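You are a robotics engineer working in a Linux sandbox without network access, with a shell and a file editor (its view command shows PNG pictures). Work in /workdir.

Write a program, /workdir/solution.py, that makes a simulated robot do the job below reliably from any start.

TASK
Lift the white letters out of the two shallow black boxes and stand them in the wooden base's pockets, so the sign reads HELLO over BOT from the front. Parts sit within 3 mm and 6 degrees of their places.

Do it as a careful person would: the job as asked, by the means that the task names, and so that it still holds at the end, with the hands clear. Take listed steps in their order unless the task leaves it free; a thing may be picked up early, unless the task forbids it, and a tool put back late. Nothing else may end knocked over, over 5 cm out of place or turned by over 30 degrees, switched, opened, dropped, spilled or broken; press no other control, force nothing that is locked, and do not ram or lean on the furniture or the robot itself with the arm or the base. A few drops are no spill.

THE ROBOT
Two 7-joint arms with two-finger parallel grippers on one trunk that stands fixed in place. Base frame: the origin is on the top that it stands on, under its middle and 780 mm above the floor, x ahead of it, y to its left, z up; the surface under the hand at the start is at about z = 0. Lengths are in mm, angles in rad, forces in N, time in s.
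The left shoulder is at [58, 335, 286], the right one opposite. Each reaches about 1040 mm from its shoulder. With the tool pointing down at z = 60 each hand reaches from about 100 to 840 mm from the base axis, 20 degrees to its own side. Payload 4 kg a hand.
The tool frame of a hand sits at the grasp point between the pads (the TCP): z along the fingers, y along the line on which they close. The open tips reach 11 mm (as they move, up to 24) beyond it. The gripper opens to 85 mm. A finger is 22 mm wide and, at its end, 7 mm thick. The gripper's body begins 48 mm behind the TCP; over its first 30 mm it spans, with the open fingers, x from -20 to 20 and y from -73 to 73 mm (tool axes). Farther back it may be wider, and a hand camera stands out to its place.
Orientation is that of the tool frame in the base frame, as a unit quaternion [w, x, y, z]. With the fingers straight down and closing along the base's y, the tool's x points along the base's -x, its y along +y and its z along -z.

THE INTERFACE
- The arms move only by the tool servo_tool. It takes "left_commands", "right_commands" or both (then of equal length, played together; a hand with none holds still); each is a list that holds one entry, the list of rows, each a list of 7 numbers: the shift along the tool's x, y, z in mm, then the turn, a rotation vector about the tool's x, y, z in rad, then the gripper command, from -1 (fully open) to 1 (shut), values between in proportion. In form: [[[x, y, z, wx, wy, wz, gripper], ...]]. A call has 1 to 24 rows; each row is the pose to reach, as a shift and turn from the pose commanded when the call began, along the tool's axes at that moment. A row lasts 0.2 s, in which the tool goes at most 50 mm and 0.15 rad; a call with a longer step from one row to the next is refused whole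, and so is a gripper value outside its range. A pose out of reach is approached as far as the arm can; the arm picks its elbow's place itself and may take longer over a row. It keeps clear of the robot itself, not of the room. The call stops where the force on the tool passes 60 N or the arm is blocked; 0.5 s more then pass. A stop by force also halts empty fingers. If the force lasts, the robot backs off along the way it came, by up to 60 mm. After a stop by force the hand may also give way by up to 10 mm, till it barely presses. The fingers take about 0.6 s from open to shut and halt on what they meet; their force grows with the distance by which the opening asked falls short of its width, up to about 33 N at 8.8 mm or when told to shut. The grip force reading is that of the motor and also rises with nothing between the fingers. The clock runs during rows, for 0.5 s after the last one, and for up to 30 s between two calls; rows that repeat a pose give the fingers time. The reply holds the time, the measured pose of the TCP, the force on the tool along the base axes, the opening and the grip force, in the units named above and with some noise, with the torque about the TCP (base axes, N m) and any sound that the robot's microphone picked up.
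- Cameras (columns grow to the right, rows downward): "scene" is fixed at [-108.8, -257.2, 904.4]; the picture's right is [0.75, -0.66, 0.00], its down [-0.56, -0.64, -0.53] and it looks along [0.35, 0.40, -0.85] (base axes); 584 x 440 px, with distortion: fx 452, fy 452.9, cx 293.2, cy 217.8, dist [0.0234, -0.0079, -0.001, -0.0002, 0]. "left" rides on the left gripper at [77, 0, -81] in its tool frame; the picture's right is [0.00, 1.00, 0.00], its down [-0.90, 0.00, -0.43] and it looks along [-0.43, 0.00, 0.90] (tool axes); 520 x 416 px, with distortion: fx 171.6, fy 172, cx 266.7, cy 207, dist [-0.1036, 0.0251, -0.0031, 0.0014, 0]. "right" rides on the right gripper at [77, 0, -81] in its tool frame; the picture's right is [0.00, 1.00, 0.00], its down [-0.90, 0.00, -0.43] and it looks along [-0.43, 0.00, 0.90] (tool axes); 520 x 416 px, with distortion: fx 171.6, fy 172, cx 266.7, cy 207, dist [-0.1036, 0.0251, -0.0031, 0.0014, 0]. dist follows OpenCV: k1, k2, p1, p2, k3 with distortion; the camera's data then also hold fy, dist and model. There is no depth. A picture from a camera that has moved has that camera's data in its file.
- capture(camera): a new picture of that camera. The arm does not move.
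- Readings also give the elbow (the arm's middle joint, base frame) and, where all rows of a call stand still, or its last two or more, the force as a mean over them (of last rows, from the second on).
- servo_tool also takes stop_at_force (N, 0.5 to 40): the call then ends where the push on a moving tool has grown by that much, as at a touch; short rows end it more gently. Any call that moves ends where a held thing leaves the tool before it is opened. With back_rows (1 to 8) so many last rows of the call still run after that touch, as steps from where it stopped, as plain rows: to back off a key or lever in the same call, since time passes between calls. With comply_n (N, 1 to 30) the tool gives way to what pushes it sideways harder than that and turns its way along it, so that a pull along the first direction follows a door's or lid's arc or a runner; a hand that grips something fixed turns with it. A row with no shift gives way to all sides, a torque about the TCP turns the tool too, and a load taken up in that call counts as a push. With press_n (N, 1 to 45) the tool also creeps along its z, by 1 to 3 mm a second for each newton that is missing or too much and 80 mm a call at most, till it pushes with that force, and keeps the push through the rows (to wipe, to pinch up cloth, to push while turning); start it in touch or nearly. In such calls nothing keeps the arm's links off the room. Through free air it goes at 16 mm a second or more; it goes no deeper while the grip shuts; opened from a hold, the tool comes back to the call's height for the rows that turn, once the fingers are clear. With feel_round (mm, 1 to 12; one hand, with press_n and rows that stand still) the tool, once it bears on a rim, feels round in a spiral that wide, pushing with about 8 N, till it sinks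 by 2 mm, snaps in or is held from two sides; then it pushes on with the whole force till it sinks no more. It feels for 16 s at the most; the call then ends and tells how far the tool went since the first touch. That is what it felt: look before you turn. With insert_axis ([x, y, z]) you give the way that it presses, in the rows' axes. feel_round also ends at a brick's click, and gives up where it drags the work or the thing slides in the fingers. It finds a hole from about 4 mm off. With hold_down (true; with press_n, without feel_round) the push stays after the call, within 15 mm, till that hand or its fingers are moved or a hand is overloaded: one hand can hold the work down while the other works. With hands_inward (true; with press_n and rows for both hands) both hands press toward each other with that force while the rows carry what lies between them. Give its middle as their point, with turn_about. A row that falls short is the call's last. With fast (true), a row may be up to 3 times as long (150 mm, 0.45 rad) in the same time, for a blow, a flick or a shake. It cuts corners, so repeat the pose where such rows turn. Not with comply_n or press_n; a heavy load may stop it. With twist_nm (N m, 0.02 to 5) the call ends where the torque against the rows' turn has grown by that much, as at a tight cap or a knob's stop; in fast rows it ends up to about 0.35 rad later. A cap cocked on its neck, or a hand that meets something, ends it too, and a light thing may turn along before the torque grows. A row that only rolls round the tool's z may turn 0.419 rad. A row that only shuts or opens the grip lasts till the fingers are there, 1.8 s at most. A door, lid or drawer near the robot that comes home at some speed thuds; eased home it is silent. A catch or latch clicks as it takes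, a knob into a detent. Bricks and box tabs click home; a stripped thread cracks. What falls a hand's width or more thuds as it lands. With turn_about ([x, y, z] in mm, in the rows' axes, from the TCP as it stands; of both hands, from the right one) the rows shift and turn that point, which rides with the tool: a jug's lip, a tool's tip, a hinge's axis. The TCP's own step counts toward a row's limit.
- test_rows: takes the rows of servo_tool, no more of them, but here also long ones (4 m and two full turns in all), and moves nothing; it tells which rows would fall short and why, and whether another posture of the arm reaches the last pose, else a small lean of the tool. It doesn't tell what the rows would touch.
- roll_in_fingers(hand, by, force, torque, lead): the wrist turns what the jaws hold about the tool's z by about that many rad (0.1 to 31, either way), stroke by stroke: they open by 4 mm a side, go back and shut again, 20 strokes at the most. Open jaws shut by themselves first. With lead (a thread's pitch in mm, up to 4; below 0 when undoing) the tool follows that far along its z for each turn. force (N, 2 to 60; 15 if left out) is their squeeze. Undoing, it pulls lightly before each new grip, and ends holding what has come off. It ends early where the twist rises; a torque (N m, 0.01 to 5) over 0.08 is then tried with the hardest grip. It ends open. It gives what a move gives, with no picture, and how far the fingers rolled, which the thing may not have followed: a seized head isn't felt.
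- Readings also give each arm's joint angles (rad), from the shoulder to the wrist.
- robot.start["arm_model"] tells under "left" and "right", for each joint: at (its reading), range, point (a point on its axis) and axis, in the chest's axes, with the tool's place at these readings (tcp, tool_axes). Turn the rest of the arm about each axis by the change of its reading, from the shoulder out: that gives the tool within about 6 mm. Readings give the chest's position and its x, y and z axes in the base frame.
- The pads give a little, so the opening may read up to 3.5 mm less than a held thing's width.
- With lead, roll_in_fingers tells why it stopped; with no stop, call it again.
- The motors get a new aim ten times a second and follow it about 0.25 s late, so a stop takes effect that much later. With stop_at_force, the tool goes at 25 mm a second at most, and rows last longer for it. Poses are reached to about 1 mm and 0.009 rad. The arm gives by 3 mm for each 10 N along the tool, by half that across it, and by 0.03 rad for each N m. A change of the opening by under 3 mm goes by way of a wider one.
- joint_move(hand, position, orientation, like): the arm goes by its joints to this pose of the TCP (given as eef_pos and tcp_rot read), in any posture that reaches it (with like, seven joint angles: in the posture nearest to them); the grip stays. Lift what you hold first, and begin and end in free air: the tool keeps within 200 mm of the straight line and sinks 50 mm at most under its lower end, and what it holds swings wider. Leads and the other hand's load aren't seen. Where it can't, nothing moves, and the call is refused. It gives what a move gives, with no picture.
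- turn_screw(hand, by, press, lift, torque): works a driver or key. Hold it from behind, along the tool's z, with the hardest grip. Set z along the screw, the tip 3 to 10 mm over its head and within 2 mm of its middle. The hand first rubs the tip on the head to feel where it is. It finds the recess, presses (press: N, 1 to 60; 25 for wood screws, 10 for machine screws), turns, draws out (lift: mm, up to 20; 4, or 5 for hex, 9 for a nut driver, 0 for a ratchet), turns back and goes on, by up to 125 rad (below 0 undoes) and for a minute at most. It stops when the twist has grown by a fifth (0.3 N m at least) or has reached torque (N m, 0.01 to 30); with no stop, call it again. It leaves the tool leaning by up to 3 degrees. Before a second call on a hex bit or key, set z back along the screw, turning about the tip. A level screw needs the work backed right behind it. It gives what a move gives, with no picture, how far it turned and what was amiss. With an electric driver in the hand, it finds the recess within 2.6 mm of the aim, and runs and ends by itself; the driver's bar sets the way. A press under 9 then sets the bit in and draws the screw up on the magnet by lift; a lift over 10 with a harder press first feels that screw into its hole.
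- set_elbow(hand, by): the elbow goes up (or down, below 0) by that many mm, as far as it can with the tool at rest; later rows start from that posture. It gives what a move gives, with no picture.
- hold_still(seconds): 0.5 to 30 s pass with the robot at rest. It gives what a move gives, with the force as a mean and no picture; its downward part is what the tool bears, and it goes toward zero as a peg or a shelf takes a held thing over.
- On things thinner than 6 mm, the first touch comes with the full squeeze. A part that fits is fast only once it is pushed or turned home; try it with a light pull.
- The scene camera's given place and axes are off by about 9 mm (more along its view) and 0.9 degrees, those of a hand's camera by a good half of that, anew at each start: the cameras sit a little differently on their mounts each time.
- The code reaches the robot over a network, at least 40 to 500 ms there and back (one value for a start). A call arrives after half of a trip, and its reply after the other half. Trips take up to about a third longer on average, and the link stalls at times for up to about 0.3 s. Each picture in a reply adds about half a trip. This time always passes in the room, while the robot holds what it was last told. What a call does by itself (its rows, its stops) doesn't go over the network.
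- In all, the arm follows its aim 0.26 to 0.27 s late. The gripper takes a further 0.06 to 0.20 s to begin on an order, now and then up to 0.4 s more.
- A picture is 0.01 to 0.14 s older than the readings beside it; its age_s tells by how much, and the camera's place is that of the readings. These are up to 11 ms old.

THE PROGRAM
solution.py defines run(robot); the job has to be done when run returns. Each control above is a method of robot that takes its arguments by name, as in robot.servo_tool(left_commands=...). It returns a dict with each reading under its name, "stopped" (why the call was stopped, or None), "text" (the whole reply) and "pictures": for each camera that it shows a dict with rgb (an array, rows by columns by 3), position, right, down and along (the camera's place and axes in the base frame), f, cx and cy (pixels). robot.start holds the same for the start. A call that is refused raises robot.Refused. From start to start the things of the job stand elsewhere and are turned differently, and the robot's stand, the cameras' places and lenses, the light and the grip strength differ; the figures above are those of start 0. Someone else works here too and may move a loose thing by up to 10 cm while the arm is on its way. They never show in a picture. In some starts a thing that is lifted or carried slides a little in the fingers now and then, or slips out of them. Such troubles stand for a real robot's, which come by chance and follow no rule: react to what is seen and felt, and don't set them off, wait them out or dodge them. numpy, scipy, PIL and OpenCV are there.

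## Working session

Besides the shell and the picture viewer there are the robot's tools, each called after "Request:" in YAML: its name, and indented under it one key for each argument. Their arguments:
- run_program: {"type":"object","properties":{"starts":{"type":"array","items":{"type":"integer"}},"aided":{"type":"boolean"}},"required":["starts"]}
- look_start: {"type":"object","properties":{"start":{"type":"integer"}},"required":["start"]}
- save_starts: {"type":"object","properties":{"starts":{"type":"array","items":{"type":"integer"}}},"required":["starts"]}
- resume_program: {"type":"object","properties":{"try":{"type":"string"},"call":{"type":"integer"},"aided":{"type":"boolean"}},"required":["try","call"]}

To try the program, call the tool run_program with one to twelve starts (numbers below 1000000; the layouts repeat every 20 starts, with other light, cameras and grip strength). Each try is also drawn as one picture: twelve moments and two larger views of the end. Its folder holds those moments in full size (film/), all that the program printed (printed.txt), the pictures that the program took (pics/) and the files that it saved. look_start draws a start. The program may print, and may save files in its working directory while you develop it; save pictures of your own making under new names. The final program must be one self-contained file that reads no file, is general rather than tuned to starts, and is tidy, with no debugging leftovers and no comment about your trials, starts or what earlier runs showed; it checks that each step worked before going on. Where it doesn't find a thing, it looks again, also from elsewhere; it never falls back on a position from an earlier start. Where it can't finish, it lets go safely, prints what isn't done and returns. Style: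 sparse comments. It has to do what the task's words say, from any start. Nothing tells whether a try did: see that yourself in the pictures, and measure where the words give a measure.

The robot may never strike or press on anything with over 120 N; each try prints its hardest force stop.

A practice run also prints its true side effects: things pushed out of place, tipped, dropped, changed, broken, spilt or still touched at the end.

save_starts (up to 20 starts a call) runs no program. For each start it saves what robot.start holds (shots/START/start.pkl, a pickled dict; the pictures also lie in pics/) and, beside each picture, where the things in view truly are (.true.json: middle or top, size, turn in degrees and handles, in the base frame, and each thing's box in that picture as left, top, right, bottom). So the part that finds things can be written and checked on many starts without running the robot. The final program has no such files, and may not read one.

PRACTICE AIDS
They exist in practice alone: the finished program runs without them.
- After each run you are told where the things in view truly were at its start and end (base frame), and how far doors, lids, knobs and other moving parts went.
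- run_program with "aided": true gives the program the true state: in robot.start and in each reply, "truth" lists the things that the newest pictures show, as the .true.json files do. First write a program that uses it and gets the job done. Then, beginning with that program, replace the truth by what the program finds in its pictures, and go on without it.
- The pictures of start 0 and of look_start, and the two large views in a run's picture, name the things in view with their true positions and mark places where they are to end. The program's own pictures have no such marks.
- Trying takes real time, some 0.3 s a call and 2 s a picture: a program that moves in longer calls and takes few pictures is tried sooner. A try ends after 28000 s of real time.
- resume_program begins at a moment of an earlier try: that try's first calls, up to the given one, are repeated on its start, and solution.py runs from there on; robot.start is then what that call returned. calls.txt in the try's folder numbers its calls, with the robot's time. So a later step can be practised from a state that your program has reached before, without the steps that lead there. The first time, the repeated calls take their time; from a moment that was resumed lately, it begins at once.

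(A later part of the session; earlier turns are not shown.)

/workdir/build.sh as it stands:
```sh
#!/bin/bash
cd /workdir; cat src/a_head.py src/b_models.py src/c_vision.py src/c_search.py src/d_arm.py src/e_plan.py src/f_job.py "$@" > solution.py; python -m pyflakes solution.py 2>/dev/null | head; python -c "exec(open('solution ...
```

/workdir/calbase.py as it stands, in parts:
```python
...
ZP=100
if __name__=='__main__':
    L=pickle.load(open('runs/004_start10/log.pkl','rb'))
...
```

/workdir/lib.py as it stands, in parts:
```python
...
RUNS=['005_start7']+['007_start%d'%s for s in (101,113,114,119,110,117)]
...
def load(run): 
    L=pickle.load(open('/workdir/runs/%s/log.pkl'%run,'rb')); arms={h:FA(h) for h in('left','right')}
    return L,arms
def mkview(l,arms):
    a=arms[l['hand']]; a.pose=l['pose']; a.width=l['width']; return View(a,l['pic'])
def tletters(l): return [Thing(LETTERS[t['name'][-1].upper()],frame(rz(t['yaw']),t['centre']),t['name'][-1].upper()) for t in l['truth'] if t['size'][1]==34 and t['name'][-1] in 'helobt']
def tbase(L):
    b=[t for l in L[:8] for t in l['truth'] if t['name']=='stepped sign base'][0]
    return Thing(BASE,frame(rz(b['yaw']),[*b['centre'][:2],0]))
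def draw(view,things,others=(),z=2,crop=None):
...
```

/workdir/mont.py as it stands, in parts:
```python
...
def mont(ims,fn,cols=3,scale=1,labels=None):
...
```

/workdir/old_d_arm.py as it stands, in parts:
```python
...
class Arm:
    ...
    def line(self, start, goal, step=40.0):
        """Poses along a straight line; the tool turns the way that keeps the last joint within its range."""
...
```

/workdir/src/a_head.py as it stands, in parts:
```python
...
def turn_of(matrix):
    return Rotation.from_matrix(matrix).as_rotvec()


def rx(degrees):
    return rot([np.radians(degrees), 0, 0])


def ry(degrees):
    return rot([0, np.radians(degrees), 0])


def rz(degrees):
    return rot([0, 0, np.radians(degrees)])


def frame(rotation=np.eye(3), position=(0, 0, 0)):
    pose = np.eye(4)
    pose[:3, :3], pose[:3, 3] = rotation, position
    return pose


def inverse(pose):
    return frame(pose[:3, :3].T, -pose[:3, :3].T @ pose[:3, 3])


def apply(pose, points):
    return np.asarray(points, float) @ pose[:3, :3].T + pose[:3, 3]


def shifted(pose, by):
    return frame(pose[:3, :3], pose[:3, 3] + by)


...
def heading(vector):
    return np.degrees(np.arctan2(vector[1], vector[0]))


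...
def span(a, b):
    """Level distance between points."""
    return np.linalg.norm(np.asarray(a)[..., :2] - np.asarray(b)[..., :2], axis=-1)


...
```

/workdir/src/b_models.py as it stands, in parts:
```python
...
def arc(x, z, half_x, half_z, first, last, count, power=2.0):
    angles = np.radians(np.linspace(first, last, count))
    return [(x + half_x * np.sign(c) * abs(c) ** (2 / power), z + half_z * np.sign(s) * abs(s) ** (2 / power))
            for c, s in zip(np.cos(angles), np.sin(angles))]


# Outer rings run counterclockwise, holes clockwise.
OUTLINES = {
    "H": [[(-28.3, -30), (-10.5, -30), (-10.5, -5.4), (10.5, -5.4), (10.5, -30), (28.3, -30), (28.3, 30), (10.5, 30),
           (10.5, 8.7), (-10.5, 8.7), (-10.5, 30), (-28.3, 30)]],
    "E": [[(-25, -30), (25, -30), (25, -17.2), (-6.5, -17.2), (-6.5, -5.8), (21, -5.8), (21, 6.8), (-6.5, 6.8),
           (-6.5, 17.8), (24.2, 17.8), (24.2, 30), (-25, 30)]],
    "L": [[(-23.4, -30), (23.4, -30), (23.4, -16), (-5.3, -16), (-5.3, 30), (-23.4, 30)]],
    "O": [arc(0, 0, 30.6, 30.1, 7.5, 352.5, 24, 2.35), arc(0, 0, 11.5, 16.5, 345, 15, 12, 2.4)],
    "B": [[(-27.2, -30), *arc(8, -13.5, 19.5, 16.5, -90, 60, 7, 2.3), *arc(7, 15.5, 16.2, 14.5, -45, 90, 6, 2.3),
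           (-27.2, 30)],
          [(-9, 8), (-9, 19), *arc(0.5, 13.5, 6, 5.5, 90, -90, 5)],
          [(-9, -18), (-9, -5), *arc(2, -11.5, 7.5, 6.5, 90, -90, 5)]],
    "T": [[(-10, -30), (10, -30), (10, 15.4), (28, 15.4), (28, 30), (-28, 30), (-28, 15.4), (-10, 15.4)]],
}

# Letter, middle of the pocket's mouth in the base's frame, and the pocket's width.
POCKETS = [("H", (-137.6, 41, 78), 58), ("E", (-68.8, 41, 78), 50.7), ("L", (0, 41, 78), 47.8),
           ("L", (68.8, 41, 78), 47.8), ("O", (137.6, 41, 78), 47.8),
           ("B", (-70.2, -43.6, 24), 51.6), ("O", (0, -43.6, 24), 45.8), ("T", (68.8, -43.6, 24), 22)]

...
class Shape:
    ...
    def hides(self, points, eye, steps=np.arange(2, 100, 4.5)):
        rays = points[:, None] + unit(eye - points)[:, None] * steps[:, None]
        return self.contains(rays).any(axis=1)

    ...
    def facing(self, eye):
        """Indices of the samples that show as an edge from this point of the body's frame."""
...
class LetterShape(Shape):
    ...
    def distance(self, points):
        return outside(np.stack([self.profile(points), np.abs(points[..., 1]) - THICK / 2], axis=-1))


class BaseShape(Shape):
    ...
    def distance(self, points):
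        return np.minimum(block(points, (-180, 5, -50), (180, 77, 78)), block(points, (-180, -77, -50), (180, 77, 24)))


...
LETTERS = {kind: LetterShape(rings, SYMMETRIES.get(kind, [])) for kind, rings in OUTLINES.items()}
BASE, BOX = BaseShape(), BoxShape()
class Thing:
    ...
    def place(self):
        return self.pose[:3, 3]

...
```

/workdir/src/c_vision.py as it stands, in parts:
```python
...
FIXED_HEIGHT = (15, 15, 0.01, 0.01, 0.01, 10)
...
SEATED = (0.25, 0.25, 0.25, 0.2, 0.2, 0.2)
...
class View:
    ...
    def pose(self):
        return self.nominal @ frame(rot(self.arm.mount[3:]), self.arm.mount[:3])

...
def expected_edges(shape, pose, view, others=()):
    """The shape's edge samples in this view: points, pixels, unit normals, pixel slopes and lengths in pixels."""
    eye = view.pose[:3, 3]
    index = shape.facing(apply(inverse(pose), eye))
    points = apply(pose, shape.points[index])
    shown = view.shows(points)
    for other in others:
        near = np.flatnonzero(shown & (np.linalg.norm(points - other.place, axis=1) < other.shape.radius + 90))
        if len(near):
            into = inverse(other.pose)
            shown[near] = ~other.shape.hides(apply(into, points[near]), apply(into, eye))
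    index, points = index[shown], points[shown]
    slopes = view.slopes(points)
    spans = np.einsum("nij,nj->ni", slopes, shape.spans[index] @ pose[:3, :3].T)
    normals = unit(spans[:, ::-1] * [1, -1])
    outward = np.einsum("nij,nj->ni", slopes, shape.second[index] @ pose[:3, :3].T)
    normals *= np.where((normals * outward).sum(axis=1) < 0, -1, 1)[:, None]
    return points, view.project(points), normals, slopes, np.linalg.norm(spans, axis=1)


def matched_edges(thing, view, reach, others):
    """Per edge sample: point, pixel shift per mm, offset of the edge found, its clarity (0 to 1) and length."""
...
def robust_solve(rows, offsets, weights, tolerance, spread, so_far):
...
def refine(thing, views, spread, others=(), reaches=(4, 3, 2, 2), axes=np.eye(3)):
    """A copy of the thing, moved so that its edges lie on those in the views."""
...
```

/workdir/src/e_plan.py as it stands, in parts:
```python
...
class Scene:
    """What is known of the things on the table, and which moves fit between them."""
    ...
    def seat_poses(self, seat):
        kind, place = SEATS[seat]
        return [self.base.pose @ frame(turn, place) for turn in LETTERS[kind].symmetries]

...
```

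View /workdir/runs/008_start200/film.png

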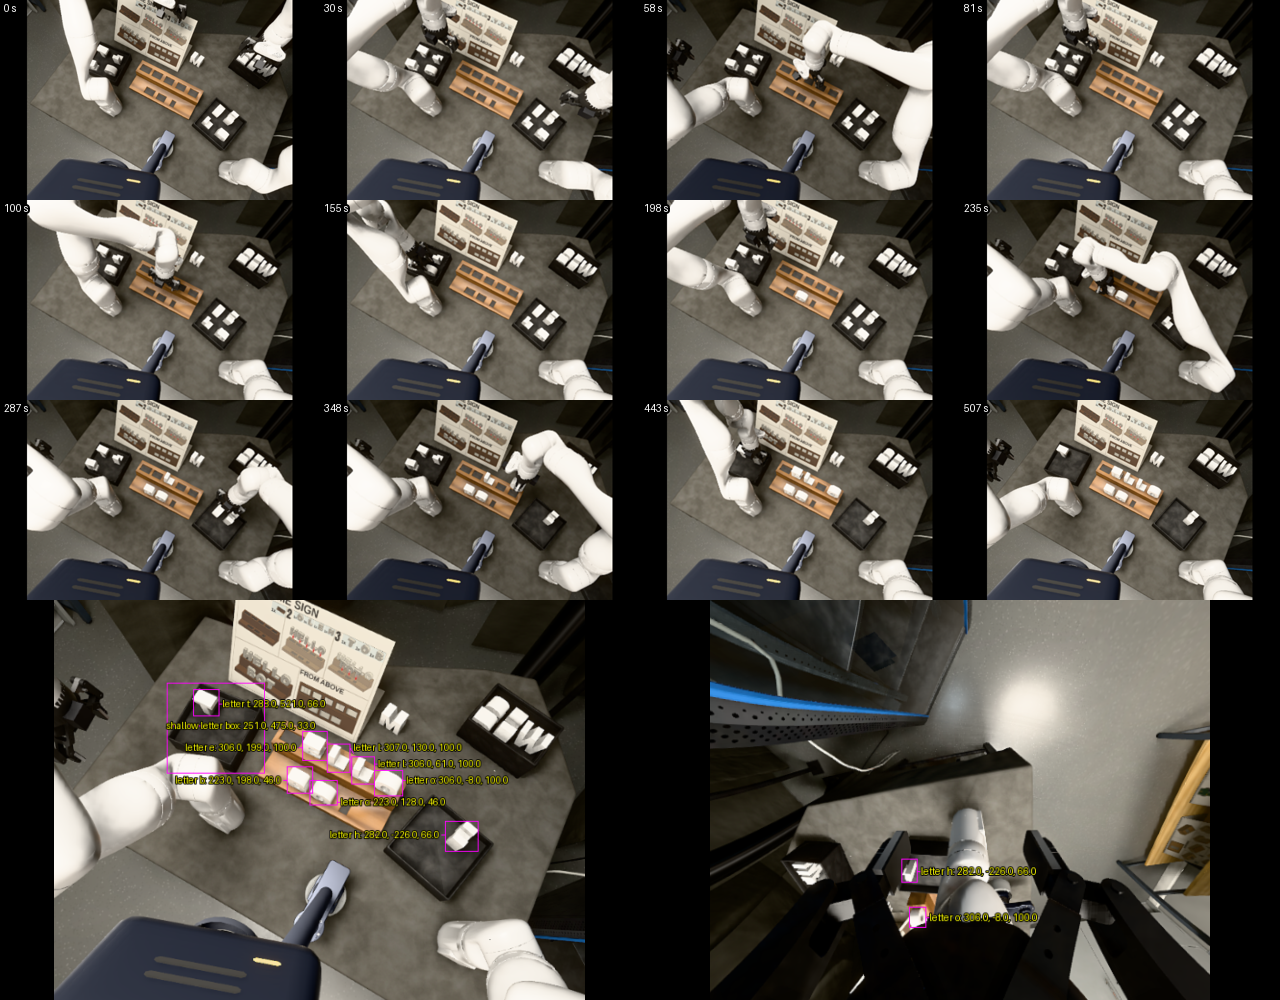

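```bash
cd /workdir && ls -la --time-style=full-iso runs/008_start2*/{solution.py,trace.txt} | cut -c30-; grep -n "== left E" runs/008_start203/trace.txt; awk '/== left E/{f=1} f{print; n++} n>22{exit}' runs/008_start203/trace.txt | cut -c1-330; echo; grep -E "^   " runs/008_start207/trace.txt | grep -v hold | sed 's/np.float64//g; s/array//g' | cut -c1-170 | head -120
```

```text
20 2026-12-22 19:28:36.506863250 +0000 runs/008_start200/solution.py
78 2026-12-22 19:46:59.461258301 +0000 runs/008_start200/trace.txt
20 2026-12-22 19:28:35.953250630 +0000 runs/008_start203/solution.py
46 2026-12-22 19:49:08.391734204 +0000 runs/008_start203/trace.txt
20 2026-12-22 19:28:36.424496994 +0000 runs/008_start207/solution.py
58 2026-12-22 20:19:26.475201105 +0000 runs/008_start207/trace.txt
66:   == left E [243.6 437.3  66. ] -> 1 [356.9 148.7 100. ] grasp [ 2.9  0.  13.8] 34 lean 20.0
   == left E [243.6 437.3  66. ] -> 1 [356.9 148.7 100. ] grasp [ 2.9  0.  13.8] 34 lean 20.0
80 t242 r servo_tool<move<travel<park<use [ 258.1 -331.3  319.5] w41 F[ 0.1  0.  -0.1] J[ 0.2 -0.3  0.1  2.   0.   1.4 -0. ] ["right joints allow a turn about the tool's z of: [4.712, -4.712]"]
81 t247 r servo_tool<move<park<use<pick [  25.5 -524.4  340.5] w85 F[-0.1  0.2 -0.5] J[-0.6 -0.4  0.7  2.   0.3  1.5 -0.5] ["right joints allow a turn about the tool's z of: [2.967, -4.712]"]
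82 t253 l servo_tool<move<use<pick [260.6 328.8 319.8] w85 F[-0.6 -0.8  0. ] J[ 0.3 -0.3  0.2  2.   0.1  1.4 -0.1] ["left joints allow a turn about the tool's z of: [4.712, -4.712]"]
83 t258 l servo_tool<move<travel<pick [241.4 438.1 148.1] w45 F[ 0.  -0.5  0.2] J[-0.4  0.2  0.7  2.4 -0.5  0.9 -0.6] ["left joints allow a turn about the tool's z of: [3.665, -3.665]"]
84 t260 l servo_tool<move<travel<pick [244.7 439.9 143.8] w45 F[0.8 0.3 0.2] J[-0.3  0.2  0.7  2.4 -0.6  0.9 -0.6] ["left joints allow a turn about the tool's z of: [3.84, -3.665]"]
85 t263 l joint_move<swing<straighten<travel<pick [244.2 439.6 144.3] w45 F[0.1 0.2 0.1] J[-1.   0.2  0.   2.4 -0.4  0.8 -0.8] 
86 t264 l servo_tool<move<travel<pick [243.1 439.8 136.9] w45 F[-0.2  0.6  0.2] J[-1.   0.2  0.   2.4 -0.4  0.8 -0.7] ["left joints allow a turn about the tool's z of: [6.283, -2.443]"]
88 t269 l servo_tool<creep<pick [243.  440.5  80.3] w45 F[-1.4  0.6 -0.5] J[-1.1  0.4 -0.1  2.5 -0.6  0.5 -0.5] ["left joints allow a turn about the tool's z of: [6.109, -3.665]"]
90 t271 l servo_tool<grip<pick [243.  440.5  80.4] w34 F[ 0.2  0.1 -0.8] J[-1.1  0.4 -0.1  2.5 -0.6  0.5 -0.5] ["left joints allow a turn about the tool's z of: [6.109, -3.665]"]
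91 t274 l servo_tool<move<travel [242.3 440.7 181.6] w34 F[ 0.1 -0.1 -0.7] J[-1.   0.1  0.   2.3 -0.4  0.9 -0.8] ["left joints allow a turn about the tool's z of: [3.84, -2.269]"]
92 t275 l servo_tool<move<travel [241.9 439.1 139.8] w34 F[ 0.  -1.4  0.1] J[-1.   0.2  0.   2.4 -0.4  0.8 -0.7] ["left joints allow a turn about the tool's z of: [6.283, -2.443]"]
   hold [ 1.2  0.  14.8] 0.2
94 t282 l servo_tool<move<travel<put [310.  260.3 180.1] w34 F[-0.8 -0.2 -0.1] J[-0.2  0.4 -0.6  2.   0.1  1.2 -0.3] ["left joints allow a turn about the tool's z of: [4.712, -3.142]"]
95 t286 l servo_tool<move<travel<put [359.1 145.2 181.1] w34 F[ 0.4 -0.5 -0.3] J[ 0.2  0.6 -0.9  1.8  0.6  1.3  0.3] ["left joints allow a turn about the tool's z of: [3.316, -5.236]"]
96 t289 l joint_move<swing<straighten<travel<put [358.8 145.3 180.7] w34 F[ 0.1  0.9 -0.6] J[ 0.8  0.4 -0.   1.8  0.3  1.2  0.7] 
97 t290 l servo_tool<move<travel<put [357.8 145.1 152.3] w34 F[-0.2  0.2 -0.1] J[ 0.8  0.5 -0.   1.9  0.3  1.1  0.6] ["left joints allow a turn about the tool's z of: [3.316, -5.236]"]
   hold [ 1.2  0.  14.8] 0.4
99 t294 l servo_tool<creep<insert<put [356.1 144.8 126.6] w34 F[-0.1  0.4 -0.5] J[ 0.8  0.5 -0.   1.9  0.3  1.   0.6] ["left joints allow a turn about the tool's z of: [3.491, -5.236]"]
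100 t295 l servo_tool<creep<insert<put [356.5 144.6 122.2] w34 F[-0.1 -0.4 -0.2] J[ 0.8  0.5 -0.   1.9  0.3  1.   0.6] ["left joints allow a turn about the tool's z of: [3.491, -5.236]", "stopped in row 5 (left hand): the force on the tool changed by as much as was asked; the commanded pose now lies on the row's line, as far alo
101 t313 l servo_tool<feel_down<insert<put [356.4 146.2 115.9] w34 F[9.6 2.1 5.5] J[ 0.8  0.5 -0.   1.9  0.3  1.   0.5] ["left joints allow a turn about the tool's z of: [3.491, -5.236]", 'the left tool went since the first touch: [-0.4, 1.5, 0.2]']
   hold [ 1.2  0.  14.8] 1.4
103 t317 l servo_tool<grip<let_go<put [356.5 146.3 115.9] w41 F[-0.2 -0.1 -0.2] J[ 0.8  0.5 -0.   1.9  0.3  1.   0.6] ["left joints allow a turn about the tool's z of: [3.491, -5.236]"]

   found [('H', ([ 368.5, -230.1,   65.8]), (0.75), 0), ('O', ([ 363.3, -141.7,   66.6]), (0.81), 0), ('L', ([ 283.9, -161.3,   66.5]), (0.73), 1), ('B', ([ 304. , -244.2
   found [('H', ([ 368.5, -230.1,   65.8]), (0.75), 0), ('O', ([ 363.3, -141.7,   66.6]), (0.81), 0), ('L', ([ 283.9, -161.3,   66.5]), (0.73), 1), ('B', ([ 304. , -244.2
   == left O [277.8 429.3  66.2] -> 6 [272.2 130.6  46. ] grasp [-0.  0. 14.] 34 lean 0.0
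   recheck O [272.  131.   46.3] 6 True
   == right O [ 363.3 -141.7   66.6] -> 4 [354.3  -7.4  99.9] grasp [-0.  0. 14.] 34 lean 0.0
   recheck O [355.1  -6.9 101.1] None True
   review [354.2  -6.9 169.2]
   recheck O [354.8  -6.8 100. ] 4 True
   found [('H', ([ 368.5, -230.1,   65.8]), (0.75), 0), ('L', ([ 283.9, -161.3,   66.5]), (0.73), 1), ('B', ([ 304. , -244.2,   65.8]), (0.66), 1), ('T', ([ 368.5, -230. 
   == right B [ 304.  -244.2   65.8] -> 5 [272.7 199.2  46.1] grasp [-2.  0. 34.] 34 lean 1.0
   recheck B [271.1 202.1  47. ] None True
   review [273.2 200.7 117.7]
   recheck O [271.6 131.1  46.1] 6 True
   recheck B [272.  199.9  46.1] 5 True
   found [('H', ([ 368.5, -230.1,   65.8]), (0.75), 0), ('L', ([ 283.9, -161.3,   66.5]), (0.73), 1), ('T', ([ 368.5, -230. ,   66.3]), (0.5), 1), ('E', ([243.1, 507.9,  
   == left E [243.1 507.9  66.2] -> 1 [356.  198.9 100.1] grasp [-2.  0. 10.] 34 lean 1.0
   recheck E [355.4 199.3 100.3] 1 True
   == left L [353.  462.3  66.2] -> 2 [355.4 130.2 100. ] grasp [-8.  0.  6.] 34 lean 0.0
   recheck L [355.1 130.4 100.2] 2 True
   == right L [ 283.9 -161.3   66.5] -> 3 [354.8  61.4  99.9] grasp [-8.  0.  6.] 34 lean 1.0
   recheck L [354.7  60.4 102.2] None True
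   review [355.5  69.7 170.1]
   recheck O [272.4 131.1  46. ] 6 True
   recheck O [354.4  -6.8  99.9] 4 True
   recheck E [356.  198.9  99.7] 1 True
   recheck L [355.5 130.  100. ] 2 True
   recheck L [354.7  60.9  99.9] 3 True
   found [('H', ([ 368.5, -230.1,   65.8]), (0.75), 0), ('T', ([ 368.5, -230. ,   66.3]), (0.5), 1)] missing []
   == right H [ 368.5 -230.1   65.8] -> None [301.  482.7  66. ] grasp [ 0.  -6.7 -4.8] 56 lean 50.0
   recheck H [300.7 485.1  67.1] None True
   == left H [300.7 485.1  67.1] -> 0 [356.5 267.7 100.1] grasp [-14.   0.   6.] 34 lean 0.0
   recheck H [356.3 268.4 100.5] 0 True
   == right T [ 368.5 -230.    66.3] -> 7 [271.6  62.   45.9] grasp [-9.2  0.  13.2] 34 lean 4.0
   review [ 368.5 -230.    66.3]
   recheck T [ 368.5 -230.    66.3] None False
   found [] missing ['T']
   review [ 334.9 -189.1    0. ]
   found [] missing ['T']
   review [301.  482.7   0. ]
   found [('T', ([318.3, 540.8,  65.9]), (0.81), 0)] missing []
   == left T [318.3 540.8  65.9] -> 7 [271.6  62.   45.9] grasp [-9.2  0.  13.2] 34 lean 5.0
   recheck T [271.4  62.1  46. ] 7 True
   recheck O [271.9 131.4  46. ] 6 True
   recheck O [352.2  -6.  101.6] None True
   recheck B [272.3 200.2  46.4] 5 True
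   recheck E [355.8 198.7  99.8] 1 True
   recheck L [355.4 130.  100.1] 2 True
   recheck L [354.6  61.  100. ] 3 True
   recheck H [356.6 267.8 100. ] 0 True
   recheck T [270.7  62.4  45.6] 7 True
   review [352.2  -6.  101.6]
   recheck O [354.1  -6.2 100.3] 4 True
   recheck L [355.6 130.5 100.1] 2 True
   recheck L [354.8  61.8 100.2] 3 True
   recheck T [271.6  62.5  46.1] 7 True
   found [] missing []
   recheck O [271.9 131.5  45.9] 6 True
   recheck O [352.2  -6.1 101.5] None True
   recheck B [272.3 200.2  46.3] 5 True
   recheck E [355.9 198.8  99.9] 1 True
   recheck L [355.4 130.  100.1] 2 True
   recheck L [354.6  60.9  99.9] 3 True
   recheck H [356.7 268.  100. ] 0 True
   recheck T [270.7  62.4  45.5] 7 True
   review [352.2  -6.1 101.5]
   recheck O [354.   -5.5 101.3] None True
   recheck L [355.6 130.1 100.2] 2 True
   recheck L [354.7  61.5 100.3] 3 True
   recheck T [271.4  62.5  46.2] 7 True
   found [('O', ([354. ,  -5.5, 101.3]), (0.81), 0)] missing []
   == left O [354.   -5.5 101.3] -> 4 [354.3  -7.4  99.9] grasp [-0.  0. 14.] 34 lean 0.0
   recheck O [354.   -7.6  99.9] 4 True
   recheck O [272.  131.4  46. ] 6 True
   recheck B [272.4 200.2  46.4] 5 True
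   recheck E [355.9 198.8 100. ] 1 True
   recheck L [355.5 130.  100.2] 2 True
   recheck L [354.7  61.  100. ] 3 True
   recheck H [356.7 267.9 100.1] 0 True
   recheck T [270.9  62.4  45.7] 7 True
   recheck O [352.4  -8.7 101.2] None True
   review [352.4  -8.7 101.2]
   recheck L [355.6 130.5 100.1] 2 True
   recheck L [354.9  61.6 100.2] 3 True
   recheck T [271.4  62.5  46.2] 7 True
   recheck O [354.   -8.1 100.2] 4 True
   found [] missing []
   recheck O [272.  131.5  46. ] 6 True
   recheck B [272.3 200.2  46.4] 5 True
   recheck E [355.9 198.8 100. ] 1 True
   recheck L [355.4 130.1 100.2] 2 True
   recheck L [354.7  61.1  99.9] 3 True
   recheck H [356.7 267.9 100. ] 0 True
   recheck T [270.9  62.5  45.6] 7 True
   recheck O [352.3  -8.7 101.3] None True
   review [352.3  -8.7 101.3]
   recheck L [355.6 130.4 100.1] 2 True
   recheck L [354.8  61.7 100.3] 3 True
   recheck T [271.6  62.5  46.2] 7 True
   recheck O [354.2  -8.2 100.4] 4 True
   found [] missing []
   recheck O [271.9 131.3  46. ] 6 True
   recheck B [272.3 200.2  46.3] 5 True
   recheck E [355.9 198.7 100.1] 1 True
   recheck L [355.4 130.  100.1] 2 True
   recheck L [354.6  61.   99.9] 3 True
   recheck H [356.6 267.9 100. ] 0 True
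   recheck T [270.8  62.3  45.6] 7 True
   recheck O [352.1  -8.8 101.6] None True
   review [352.1  -8.8 101.6]
   recheck L [355.5 130.  100.1] 2 True
   recheck L [354.7  61.5 100.3] 3 True
   recheck T [271.4  62.5  46.2] 7 True
   recheck O [354.1  -7.9 100.3] 4 True
   found [] missing []
   recheck O [272.  131.5  46. ] 6 True
   recheck B [272.4 200.3  46.5] 5 True
   recheck E [355.8 198.7 100. ] 1 True
   recheck L [355.4 129.9 100.2] 2 True
   recheck L [354.6  61.  100. ] 3 True
   recheck H [356.6 267.9 100.1] 0 True
```

```bash
cd /workdir && cat >> lib.py <<'EOF'
OFF=np.array([-.3,.55,0])
def views_of(run):
    """yield (log entry, view) with calibrated mounts"""
    L,arms=load(run)
    m=L[-1]['mounts'] if 'mounts' in L[-1] else pickle.load(open('/workdir/mounts.pkl','rb'))[run][0]
    for h in arms: arms[h].mount=m[h]
    return L,arms
def traw(l): return [t for t in l['truth'] if t['size'][1]==34 and t['name'][-1] in 'helobt']
EOF
cat > s1.py <<'EOF'
from lib import *
D=[]
for run in RUNS+['008_start200','008_start203','008_start207']:
    L,arms=views_of(run); base=Thing(BASE,L[20]['base'] if 'base' in L[20] else pickle.load(open('mounts.pkl','rb'))[run][1])
    boxes=[Thing(BOX,frame(rz(t['yaw']),[*t['centre'][:2],0])) for t in {tuple(t['centre']):t for l in L for t in l['truth'] if t['name']=='shallow letter box'}.values()]
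    for l in L[2:110]:
        T=tletters(l); R=traw(l); v=mkview(l,arms)
        for t,r in zip(T,R):
            t.pose=shifted(t.pose,OFF)
        for t,r in zip(T,R):
            if r['tilt']==0 and r['centre'][2] in(46,66,100) and np.linalg.norm(t.place-v.pose[:3,3])<235:
                o=[x for x in T if x is not t]+boxes+[base]
                f=refine(t,[v],(.6,.6,.3,.1,.1,.6),o,reaches=(3,2))
                if f.match<.5 or f.seen<100: continue
                idx=t.shape.facing(apply(inverse(f.pose),v.pose[:3,3]))
                pts,sh,off,cl,ln=matched_edges(f,v,3,o)
                loc=apply(inverse(f.pose),pts); ii=np.array([np.linalg.norm(t.shape.points-p,axis=1).argmin() for p in loc])
                D.append((t.kind,ii,sh@f.pose[:3,:3],off,cl,ln,r['centre'][2]))
pickle.dump(D,open('D_shape.pkl','wb')); print(len(D))
EOF
time python s1.py; cat > s2.py <<'EOF'
from lib import *
D=pickle.load(open('D_shape.pkl','rb')); ims=[]
for k,s in LETTERS.items():
    ii,sh,off,cl,ln=[np.concatenate([d[j] for d in D if d[0]==k]) for j in range(1,6)]
    im=np.zeros((480,480,3),np.uint8); S=6.5
    px=lambda p:tuple(np.int32([240+p[0]*S,240-p[2]*S]))
    for ring in OUTLINES[k]: cv2.polylines(im,[np.array([px((x,0,z)) for x,z in ring])],True,(110,110,110),1)
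    face=np.abs(s.second[:,1])>.9; ys=[]
    for i in np.flatnonzero(face&(s.points[:,1]>0)):
        js=np.flatnonzero(face&(np.linalg.norm((s.points-s.points[i])[:,::2],axis=1)<.1)); m=np.isin(ii,js)&(cl>.5)
        if m.sum()<15: continue
        A=np.c_[(sh[m]*s.first[ii[m]]).sum(1),(sh[m]*s.second[ii[m]]).sum(1)]
        x=robust_solve(A,off[m],ln[m]/4,.7,np.array([2,.5]),np.zeros(2)); ys.append(x[1])
        cv2.circle(im,px(s.points[i]+s.first[i]*x[0]*3),2,(0,255,0),-1); cv2.line(im,px(s.points[i]),px(s.points[i]+s.first[i]*x[0]*3),(0,160,0))
        cv2.circle(im,px(s.points[i]+s.first[i]*x[1]*3),1,(255,80,80),-1)
    print(k,len(ii),'thick',np.median(ys)); ims.append(im)
mont(ims,'v/a.png',cols=3)
EOF
python s2.py
```

```text
1182
H 15974 thick 0.049367917160036134
E 12563 thick 0.06759720765544538
L 23231 thick 0.04215560008516563
O 24844 thick 0.09935356601670192
B 11119 thick 0.0175839434415697
T 11911 thick 0.0926918887757796
real	0m58.996s
user	0m57.221s
sys	0m5.518s
```

View /workdir/v/a.png

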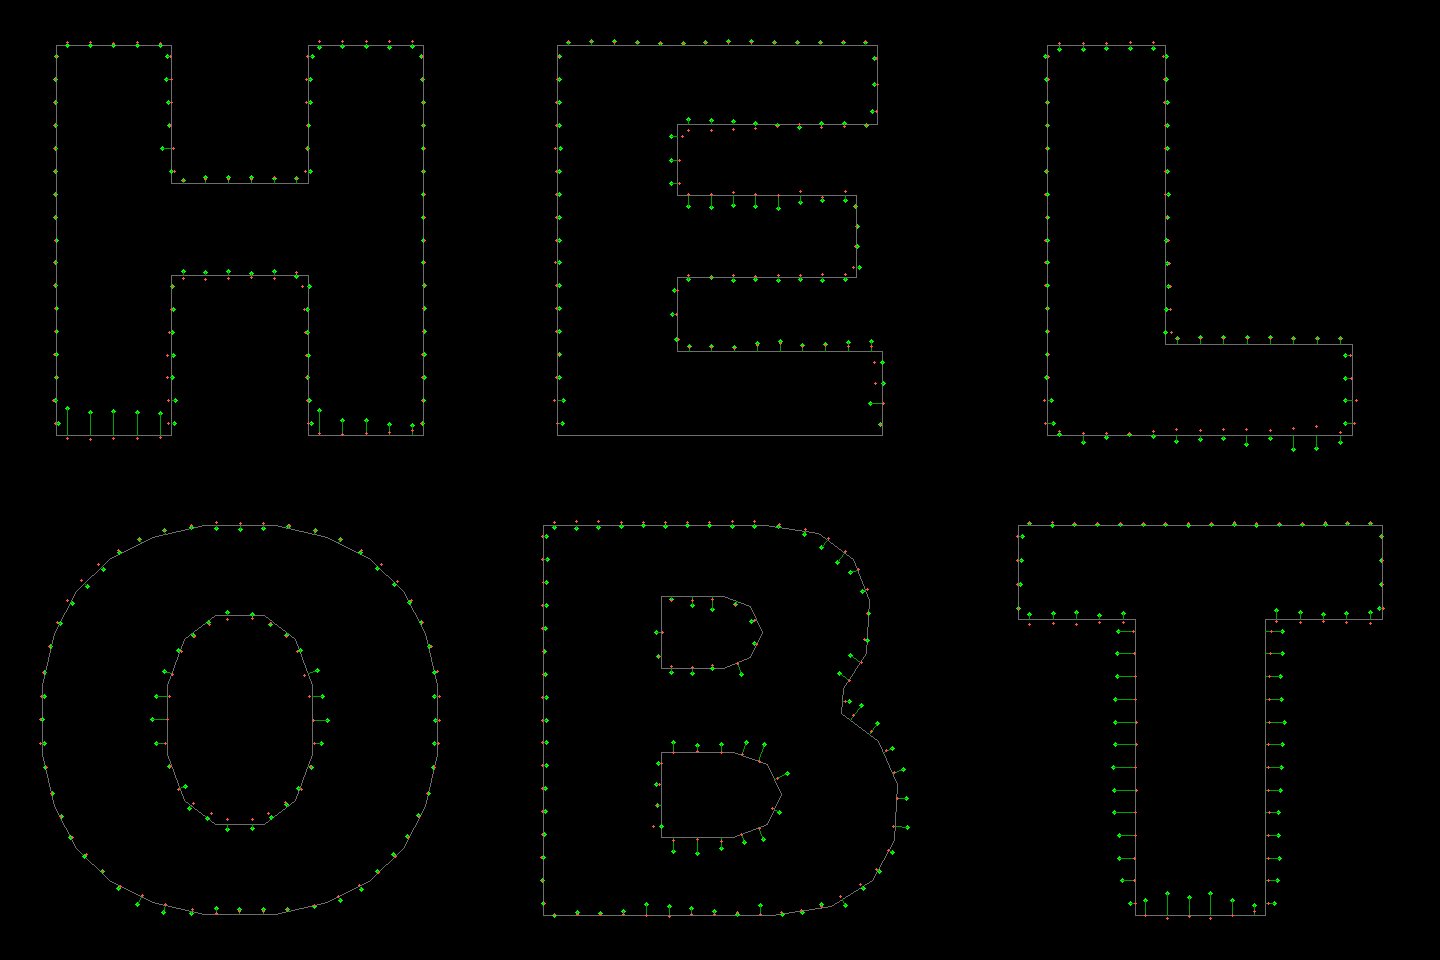

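```bash
cd /workdir && python - <<'EOF'
p='src/b_models.py'; s=open(p).read()
a=s.index('OUTLINES = {'); b=s.index('# Letter, middle of the pocket')
s=s[:a]+'''OUTLINES = {
    "H": [[(-28.3, -30), (-10.5, -30), (-10.5, -5.2), (10.5, -5.2), (10.5, -30), (28.3, -30), (28.3, 30), (10.5, 30),
           (10.5, 9), (-10.5, 9), (-10.5, 30), (-28.3, 30)]],
    "E": [[(-24.9, -30), (24.9, -30), (24.9, -16.8), (-6.8, -16.8), (-6.8, -5.9), (21, -5.9), (21, 6.3), (-6.8, 6.3),
           (-6.8, 17.9), (24, 17.9), (24, 30), (-24.9, 30)]],
    "L": [[(-23.3, -30), (23.2, -30), (23.2, -15.7), (-5.2, -15.7), (-5.2, 30), (-23.3, 30)]],
    "O": [arc(0, 0, 30.6, 30.1, 7.5, 352.5, 24, 2.35), arc(0, 0, 12.2, 16.7, 345, 15, 12, 2.3)],
    "B": [[(-27.1, -30), *arc(8, -13.2, 20, 16.8, -90, 60, 7, 2.25), *arc(6.5, 15.5, 16.5, 14.5, -45, 90, 6, 2.2),
           (-27.1, 30)],
          [(-9.2, 7.8), (-9.2, 18.6), *arc(0.3, 13.2, 6, 5.4, 90, -90, 5)],
          [(-9.2, -18.7), (-9.2, -4.6), *arc(2, -11.6, 7.9, 7.05, 90, -90, 5)]],
    "T": [[(-10.9, -30), (10.9, -30), (10.9, 15.7), (28, 15.7), (28, 30), (-28, 30), (-28, 15.7), (-10.9, 15.7)]],
}

'''+s[b:]
s=s.replace('("T", (68.8, -43.6, 24), 22)','("T", (68.8, -43.6, 24), 23)')
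open(p,'w').write(s)
EOF
cat > s3.py <<'EOF'
from lib import *
import itertools as it
def groups(L):
    out=[]
    for l in L:
        key=l['tag'].split('<')[-1] if 'review' not in l['tag'] else 'review'
        if l['tag'].startswith('put') and not l['held']: out.append(('placed',[l]))
        elif l['tag'].startswith('look') and 'survey' not in l['tag']:
            key='review' if 'review' in l['tag'] else 'inspect' if 'extra' not in l['tag'] else 'extra'
            if out and out[-1][0]==key and len(out[-1][1])<3: out[-1][1].append(l)
            else: out.append((key,[l]))
    return out
if __name__=='__main__':
  S={}
  for run in ['008_start200','008_start203','008_start207']:
    L,arms=views_of(run); cnt={}
    for key,ls in groups(L):
        cnt[key]=cnt.get(key,0)+1
        if key=='inspect' and cnt[key]>2 or key=='review' and cnt[key]>8: continue
        V=[mkview(l,arms) for l in ls]; l=ls[-1]; base=Thing(BASE,l['base']); sc=Scene(base,[]); K=[Thing(LETTERS[k],p,k) for k,p,s in l['letters']]
        T=tletters(l); R=traw(l)
        if key!='placed' and span(base.place,l['pose'][:3,3])<260:
            f=refine(base,V,FIXED_HEIGHT,K,reaches=(4,3,2,2)); tb=[t for x in ls for t in x['truth'] if t['name']=='stepped sign base']
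            print(run[-3:],key,'base',f.place[:2]-base.place[:2],round(heading(f.pose[:3,0])-heading(base.pose[:3,0]),2),round(f.match,2),round(f.seen),tb and (tb[0]['centre'],tb[0]['yaw']))
            base.pose=f.pose
        for t,r in zip(T,R):
            if r['tilt'] or r['centre'][2] not in(46,100): continue
            if span(t.place,l['pose'][:3,3])>(30 if key=='placed' else 150 if key=='review' else 999): continue
            seat=min(range(8),key=lambda s:span(sc.seat_poses(s)[0][:3,3],t.place)); P=sc.seat_poses(seat)[0]; o=[x for x in K if span(x.place,t.place)>20]+[base]
            for name,D in dict(ok=np.eye(4),end=frame(ry(8),(4,0,-4)),end2=frame(ry(-8),(-4,0,-4)),edge=frame(rx(13),(0,-5,-4)),roll=frame(ry(12),(3,0,0))).items():
                if (name=='roll')!=(t.kind=='O') and name not in('ok','edge'): continue
                g=Thing(t.shape,P@D,t.kind); ax=P[:3,:3]
                f=refine(g,V,(4,4,4,5,5,5),o,(6,4,3,2,2),ax); tight=refine(g,V,SEATED,o)
                S.setdefault((key,name,t.kind=='O'),[]).append(np.r_[np.abs((f.place-g.place)@ax),np.abs(np.degrees(turn_of(f.pose[:3,:3]@g.pose[:3,:3].T)@ax)),f.match,f.match-tight.match])
  for k in sorted(S):
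    v=np.array(S[k]); print(k,len(v),*(['max',v.max(0),'minmatch',v[:,6].min().round(2)] if k[1]=='ok' else ['min',v.min(0),'med',np.median(v,0)]))
EOF
time python s3.py
```

```text
203 review base [1.45 1.81] -0.55 0.47 4084 ([317.0, 82.0, 39.0], -91.0)
203 review base [2.82 2.23] -0.95 0.32 3468 ([317.0, 82.0, 39.0], -91.0)
207 review base [0.89 0.26] -0.07 0.44 3502 ([315.0, 130.0, 39.0], -90.0)
207 review base [-0.75 -0.17] 0.04 0.66 4647 ([315.0, 130.0, 39.0], -90.0)
207 review base [0.06 0.21] -0.14 0.38 3777 ([315.0, 130.0, 39.0], -90.0)
207 inspect base [-2.09  0.94] -0.34 0.37 4706 ([315.0, 130.0, 39.0], -90.0)
207 extra base [-0.49  1.19] -0.53 0.24 3132 ([315.0, 130.0, 39.0], -90.0)
207 review base [0.83 0.21] -0.26 0.26 2503 ([315.0, 130.0, 39.0], -90.0)
207 inspect base [-2.25  0.89] -0.44 0.36 4768 ([315.0, 130.0, 39.0], -90.0)
207 review base [0.91 1.24] -0.35 0.32 2403 ([315.0, 130.0, 39.0], -90.0)
('extra', 'edge', False) 6 min [0.19 0.16 1.43 0.53 0.21 0.51 0.27 0.06] med [0.49 4.21 3.99 8.95 0.64 1.08 0.42 0.17]
('extra', 'edge', True) 2 min [0.49 3.98 2.74 0.58 0.17 0.28 0.32 0.12] med [0.63 4.36 3.   0.95 1.76 0.89 0.38 0.14]
('extra', 'end', False) 6 min [0.6  0.15 2.61 0.37 0.58 0.64 0.36 0.14] med [2.44 0.74 4.39 1.55 7.18 1.03 0.55 0.36]
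('extra', 'end2', False) 6 min [3.12 0.05 1.1  0.07 0.93 0.09 0.45 0.11] med [4.21 0.17 4.58 0.56 7.44 1.35 0.67 0.46]
('extra', 'ok', False) 6 max [0.81 0.59 1.11 1.69 0.64 1.42 0.74 0.04] minmatch 0.61
('extra', 'ok', True) 2 max [0.9  1.05 0.42 1.03 2.76 0.46 0.71 0.03] minmatch 0.66
('extra', 'roll', True) 2 min [3.5  0.31 0.19 0.23 7.39 0.21 0.61 0.27] med [3.67 0.69 0.34 0.63 7.8  0.29 0.66 0.3 ]
('inspect', 'edge', False) 12 min [0.12 0.23 0.22 1.09 0.18 0.31 0.27 0.06] med [0.71 2.41 1.57 2.87 0.91 1.71 0.32 0.12]
('inspect', 'edge', True) 4 min [0.04 0.14 2.7  0.29 0.53 1.13 0.28 0.07] med [0.18 1.74 3.93 1.45 0.75 3.57 0.32 0.11]
('inspect', 'end', False) 12 min [0.16 0.38 1.67 0.21 2.56 0.03 0.25 0.03] med [2.88 1.38 3.13 1.32 6.97 0.79 0.53 0.33]
('inspect', 'end2', False) 12 min [2.04 0.16 2.99 0.31 4.56 0.12 0.31 0.16] med [4.46 1.44 4.43 1.22 7.8  0.62 0.64 0.51]
('inspect', 'ok', False) 12 max [1.37 2.34 1.01 2.46 1.46 1.37 0.74 0.18] minmatch 0.53
('inspect', 'ok', True) 4 max [0.76 1.53 1.62 0.74 2.92 0.84 0.78 0.11] minmatch 0.61
('inspect', 'roll', True) 4 min [3.31 0.73 0.7  0.2  4.9  0.05 0.62 0.27] med [3.63 1.15 1.36 0.36 7.47 0.44 0.68 0.4 ]
('placed', 'edge', False) 19 min [0.05 0.28 0.63 0.13 0.19 0.13 0.28 0.1 ] med [2.   1.58 2.8  3.13 1.55 1.92 0.4  0.29]
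('placed', 'edge', True) 9 min [0.1  1.17 3.16 0.47 1.16 4.22 0.31 0.18] med [0.72 3.72 4.39 3.05 2.62 5.58 0.37 0.26]
('placed', 'end', False) 19 min [0.02 0.07 0.29 0.01 0.12 0.06 0.3  0.02] med [3.85 0.65 3.84 0.67 0.92 0.56 0.52 0.2 ]
('placed', 'end2', False) 19 min [0.22 0.14 1.57 0.06 0.78 0.03 0.34 0.07] med [2.83 0.46 4.17 0.56 5.48 0.55 0.69 0.25]
('placed', 'ok', False) 19 max [3.68 2.24 3.2  0.73 8.61 1.68 0.94 0.18] minmatch 0.76
('placed', 'ok', True) 9 max [1.2  1.62 1.89 0.69 4.28 0.83 0.97 0.28] minmatch 0.8
('placed', 'roll', True) 9 min [1.28 0.   0.07 0.04 0.24 0.09 0.81 0.11] med [1.91 0.44 1.18 0.14 1.6  0.32 0.93 0.3 ]
('review', 'edge', False) 12 min [0.02 1.63 2.44 3.5  0.18 0.02 0.33 0.09] med [ 0.72  4.09  3.93 10.    0.59  0.29  0.42  0.24]
('review', 'edge', True) 10 min [0.72 2.24 0.88 0.37 0.39 0.06 0.28 0.1 ] med [1.27 4.   3.61 9.34 1.12 0.75 0.5  0.37]
('review', 'end', False) 12 min [0.56 0.14 0.7  0.02 0.45 0.04 0.41 0.07] med [2.82 0.7  3.64 0.48 6.19 0.64 0.59 0.35]
('review', 'end2', False) 12 min [0.61 0.12 1.68 0.05 0.61 0.18 0.37 0.12] med [3.39 0.56 3.79 0.42 8.15 0.42 0.71 0.46]
('review', 'ok', False) 12 max [1.74 1.67 0.81 1.69 1.47 0.92 0.85 0.04] minmatch 0.67
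('review', 'ok', True) 10 max [2.9  1.57 1.07 1.96 3.33 1.29 0.86 0.37] minmatch 0.69
('review', 'roll', True) 10 min [0.16 0.14 0.02 0.21 4.36 0.07 0.68 0.07] med [3.97 0.33 0.48 0.78 7.86 0.29 0.75 0.3 ]
real	0m33.600s
user	0m33.235s
sys	0m1.084s
```

```bash
cd /workdir && python - <<'EOF'
p='src/c_vision.py'; s=open(p).read()
s=s.replace('''            into = inverse(other.pose)
            shown[near] = ~other.shape.hides(apply(into, points[near]), apply(into, eye))
''','''            into = inverse(other.pose)
            shown[near] = ~other.shape.hides(apply(into, points[near]), apply(into, eye))
            if shape is BASE:
                shown[near] &= other.distance(points[near]) > 4
''')
open(p,'w').write(s)
EOF
cat > s4.py <<'EOF'
from s3 import *
for run in ['008_start200','008_start203','008_start207']:
    L,arms=views_of(run); cnt={}; base=Thing(BASE,L[20]['base'])
    V=[mkview(l,arms) for l in L if l['tag']=='look<survey']; f=refine(base,V,FIXED_HEIGHT); print(run,'cal',f.place-base.place,f.match,base.place)
    for key,ls in groups(L):
        cnt[key]=cnt.get(key,0)+1
        if key=='inspect' and cnt[key]>2 or key=='review' and cnt[key]>8: continue
        V=[mkview(l,arms) for l in ls]; l=ls[-1]; K=[Thing(LETTERS[k],p,k) for k,p,s in l['letters']]
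        if span(base.place,l['pose'][:3,3])<260:
            f=refine(base,V,FIXED_HEIGHT,K,reaches=(4,3,2,2)); tb=[t for x in ls for t in x['truth'] if t['name']=='stepped sign base']
            print('  ',key,l['hand'],f.place[:2]-base.place[:2],round(heading(f.pose[:3,0])-heading(base.pose[:3,0]),2),round(f.match,2),round(f.seen),tb and (tb[0]['centre'],tb[0]['yaw']))
    if run[-3:]=='207':
        G=groups(L); ims=[]
        for key in('inspect','extra'):
            ls=[g for k,g in G if k==key][0]
            for l in ls:
                K=[Thing(LETTERS[k],p,k) for k,p,s in l['letters']]; ims.append(draw(mkview(l,arms),[base]+K,K+[base],z=1))
        mont(ims,'v/a.png',cols=3)
EOF
python s4.py
```

```text
008_start200 cal [-0.   -0.01  0.  ] 0.6376932504711312 [265.57 129.41  -0.  ]
   placed left [-0.29  0.22] -0.26 0.56 1286 ([265.0, 130.0, 39.0], -90.0)
   placed right [-0.69 -0.51] -0.17 0.52 1500 ([265.0, 130.0, 39.0], -90.0)
   placed right [ 0.39 -0.59] 0.06 0.42 1111 ([265.0, 130.0, 39.0], -90.0)
   placed right [-0.4   0.02] 0.01 0.46 843 ([265.0, 130.0, 39.0], -90.0)
   placed left [ 0.32 -0.93] -0.19 0.54 889 ([265.0, 130.0, 39.0], -90.0)
   placed left [-0.96  0.42] 0.07 0.54 1034 ([265.0, 130.0, 39.0], -90.0)
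008_start203 cal [-0.01 -0.02  0.  ] 0.6547927657793118 [315.51  80.19   0.  ]
   placed left [ 0.03 -0.04] -0.22 0.63 1292 ([315.0, 80.0, 39.0], -90.0)
   placed right [-0.6   0.48] 0.28 0.65 1122 ([315.0, 80.0, 39.0], -90.0)
   placed left [0.97 2.27] -0.55 0.69 882 ([317.0, 82.0, 39.0], -91.0)
   review left [1.42 1.8 ] -0.53 0.5 3613 ([317.0, 82.0, 39.0], -91.0)
   placed left [1.85 1.28] -0.6 0.63 1320 ([317.0, 82.0, 39.0], -91.0)
   placed left [1.15 1.53] -0.58 0.58 1175 ([317.0, 82.0, 39.0], -91.0)
   placed left [1.74 1.93] -0.57 0.54 1080 ([317.0, 82.0, 39.0], -91.0)
   placed right [2.68 2.13] -0.64 0.4 877 ([317.0, 82.0, 39.0], -91.0)
   review right [2.95 1.97] -1.02 0.32 2846 ([317.0, 82.0, 39.0], -91.0)
   placed right [1.85 1.21] -0.71 0.5 894 ([317.0, 82.0, 39.0], -91.0)
008_start207 cal [-0.   -0.02  0.  ] 0.7020328662507116 [314.57 130.58  -0.  ]
   placed left [ 0.02 -0.21] -0.06 0.69 1235 ([315.0, 130.0, 39.0], -90.0)
   placed right [1.3 0.1] -0.15 0.53 935 ([315.0, 130.0, 39.0], -90.0)
   review right [0.9  0.25] -0.06 0.45 3277 ([315.0, 130.0, 39.0], -90.0)
   placed right [-1.1  -1.47] 0.05 0.58 1262 ([315.0, 130.0, 39.0], -90.0)
   review left [-0.74 -0.19] 0.04 0.68 4426 ([315.0, 130.0, 39.0], -90.0)
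   placed left [-0.41  0.5 ] 0.01 0.62 992 ([315.0, 130.0, 39.0], -90.0)
   placed left [-0.05  1.25] -0.02 0.62 963 ([315.0, 130.0, 39.0], -90.0)
   placed right [ 0.49 -0.14] -0.0 0.61 860 ([315.0, 130.0, 39.0], -90.0)
   review right [ 0.12 -0.26] -0.16 0.43 2819 ([315.0, 130.0, 39.0], -90.0)
   placed left [-1.39  0.72] -0.25 0.62 744 ([315.0, 130.0, 39.0], -90.0)
   placed left [0.53 0.97] -0.23 0.59 806 ([315.0, 130.0, 39.0], -90.0)
   inspect left [-3.33  1.12] -0.12 0.4 3756 ([315.0, 130.0, 39.0], -90.0)
   extra left [-0.52  1.01] -0.56 0.29 1914 ([315.0, 130.0, 39.0], -90.0)
   review left [0.78 0.02] -0.24 0.29 1796 ([315.0, 130.0, 39.0], -90.0)
   inspect left [-3.37  1.08] -0.15 0.37 3727 ([315.0, 130.0, 39.0], -90.0)
   review left [0.95 1.3 ] -0.38 0.4 1532 ([315.0, 130.0, 39.0], -90.0)
   placed left [ 1.05 -1.47] -0.45 0.54 558 ([315.0, 130.0, 39.0], -90.0)
   placed left [-0.67  0.31] -0.31 0.54 784 ([315.0, 130.0, 39.0], -90.0)
   placed left [0.43 1.08] -0.16 0.53 851 ([315.0, 130.0, 39.0], -90.0)
   placed left [-0.43  0.33] -0.27 0.54 783 ([315.0, 130.0, 39.0], -90.0)
   placed left [-0.15  0.52] -0.3 0.55 821 ([315.0, 130.0, 39.0], -90.0)
   placed left [0.28 1.23] -0.14 0.53 887 ([315.0, 130.0, 39.0], -90.0)
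```

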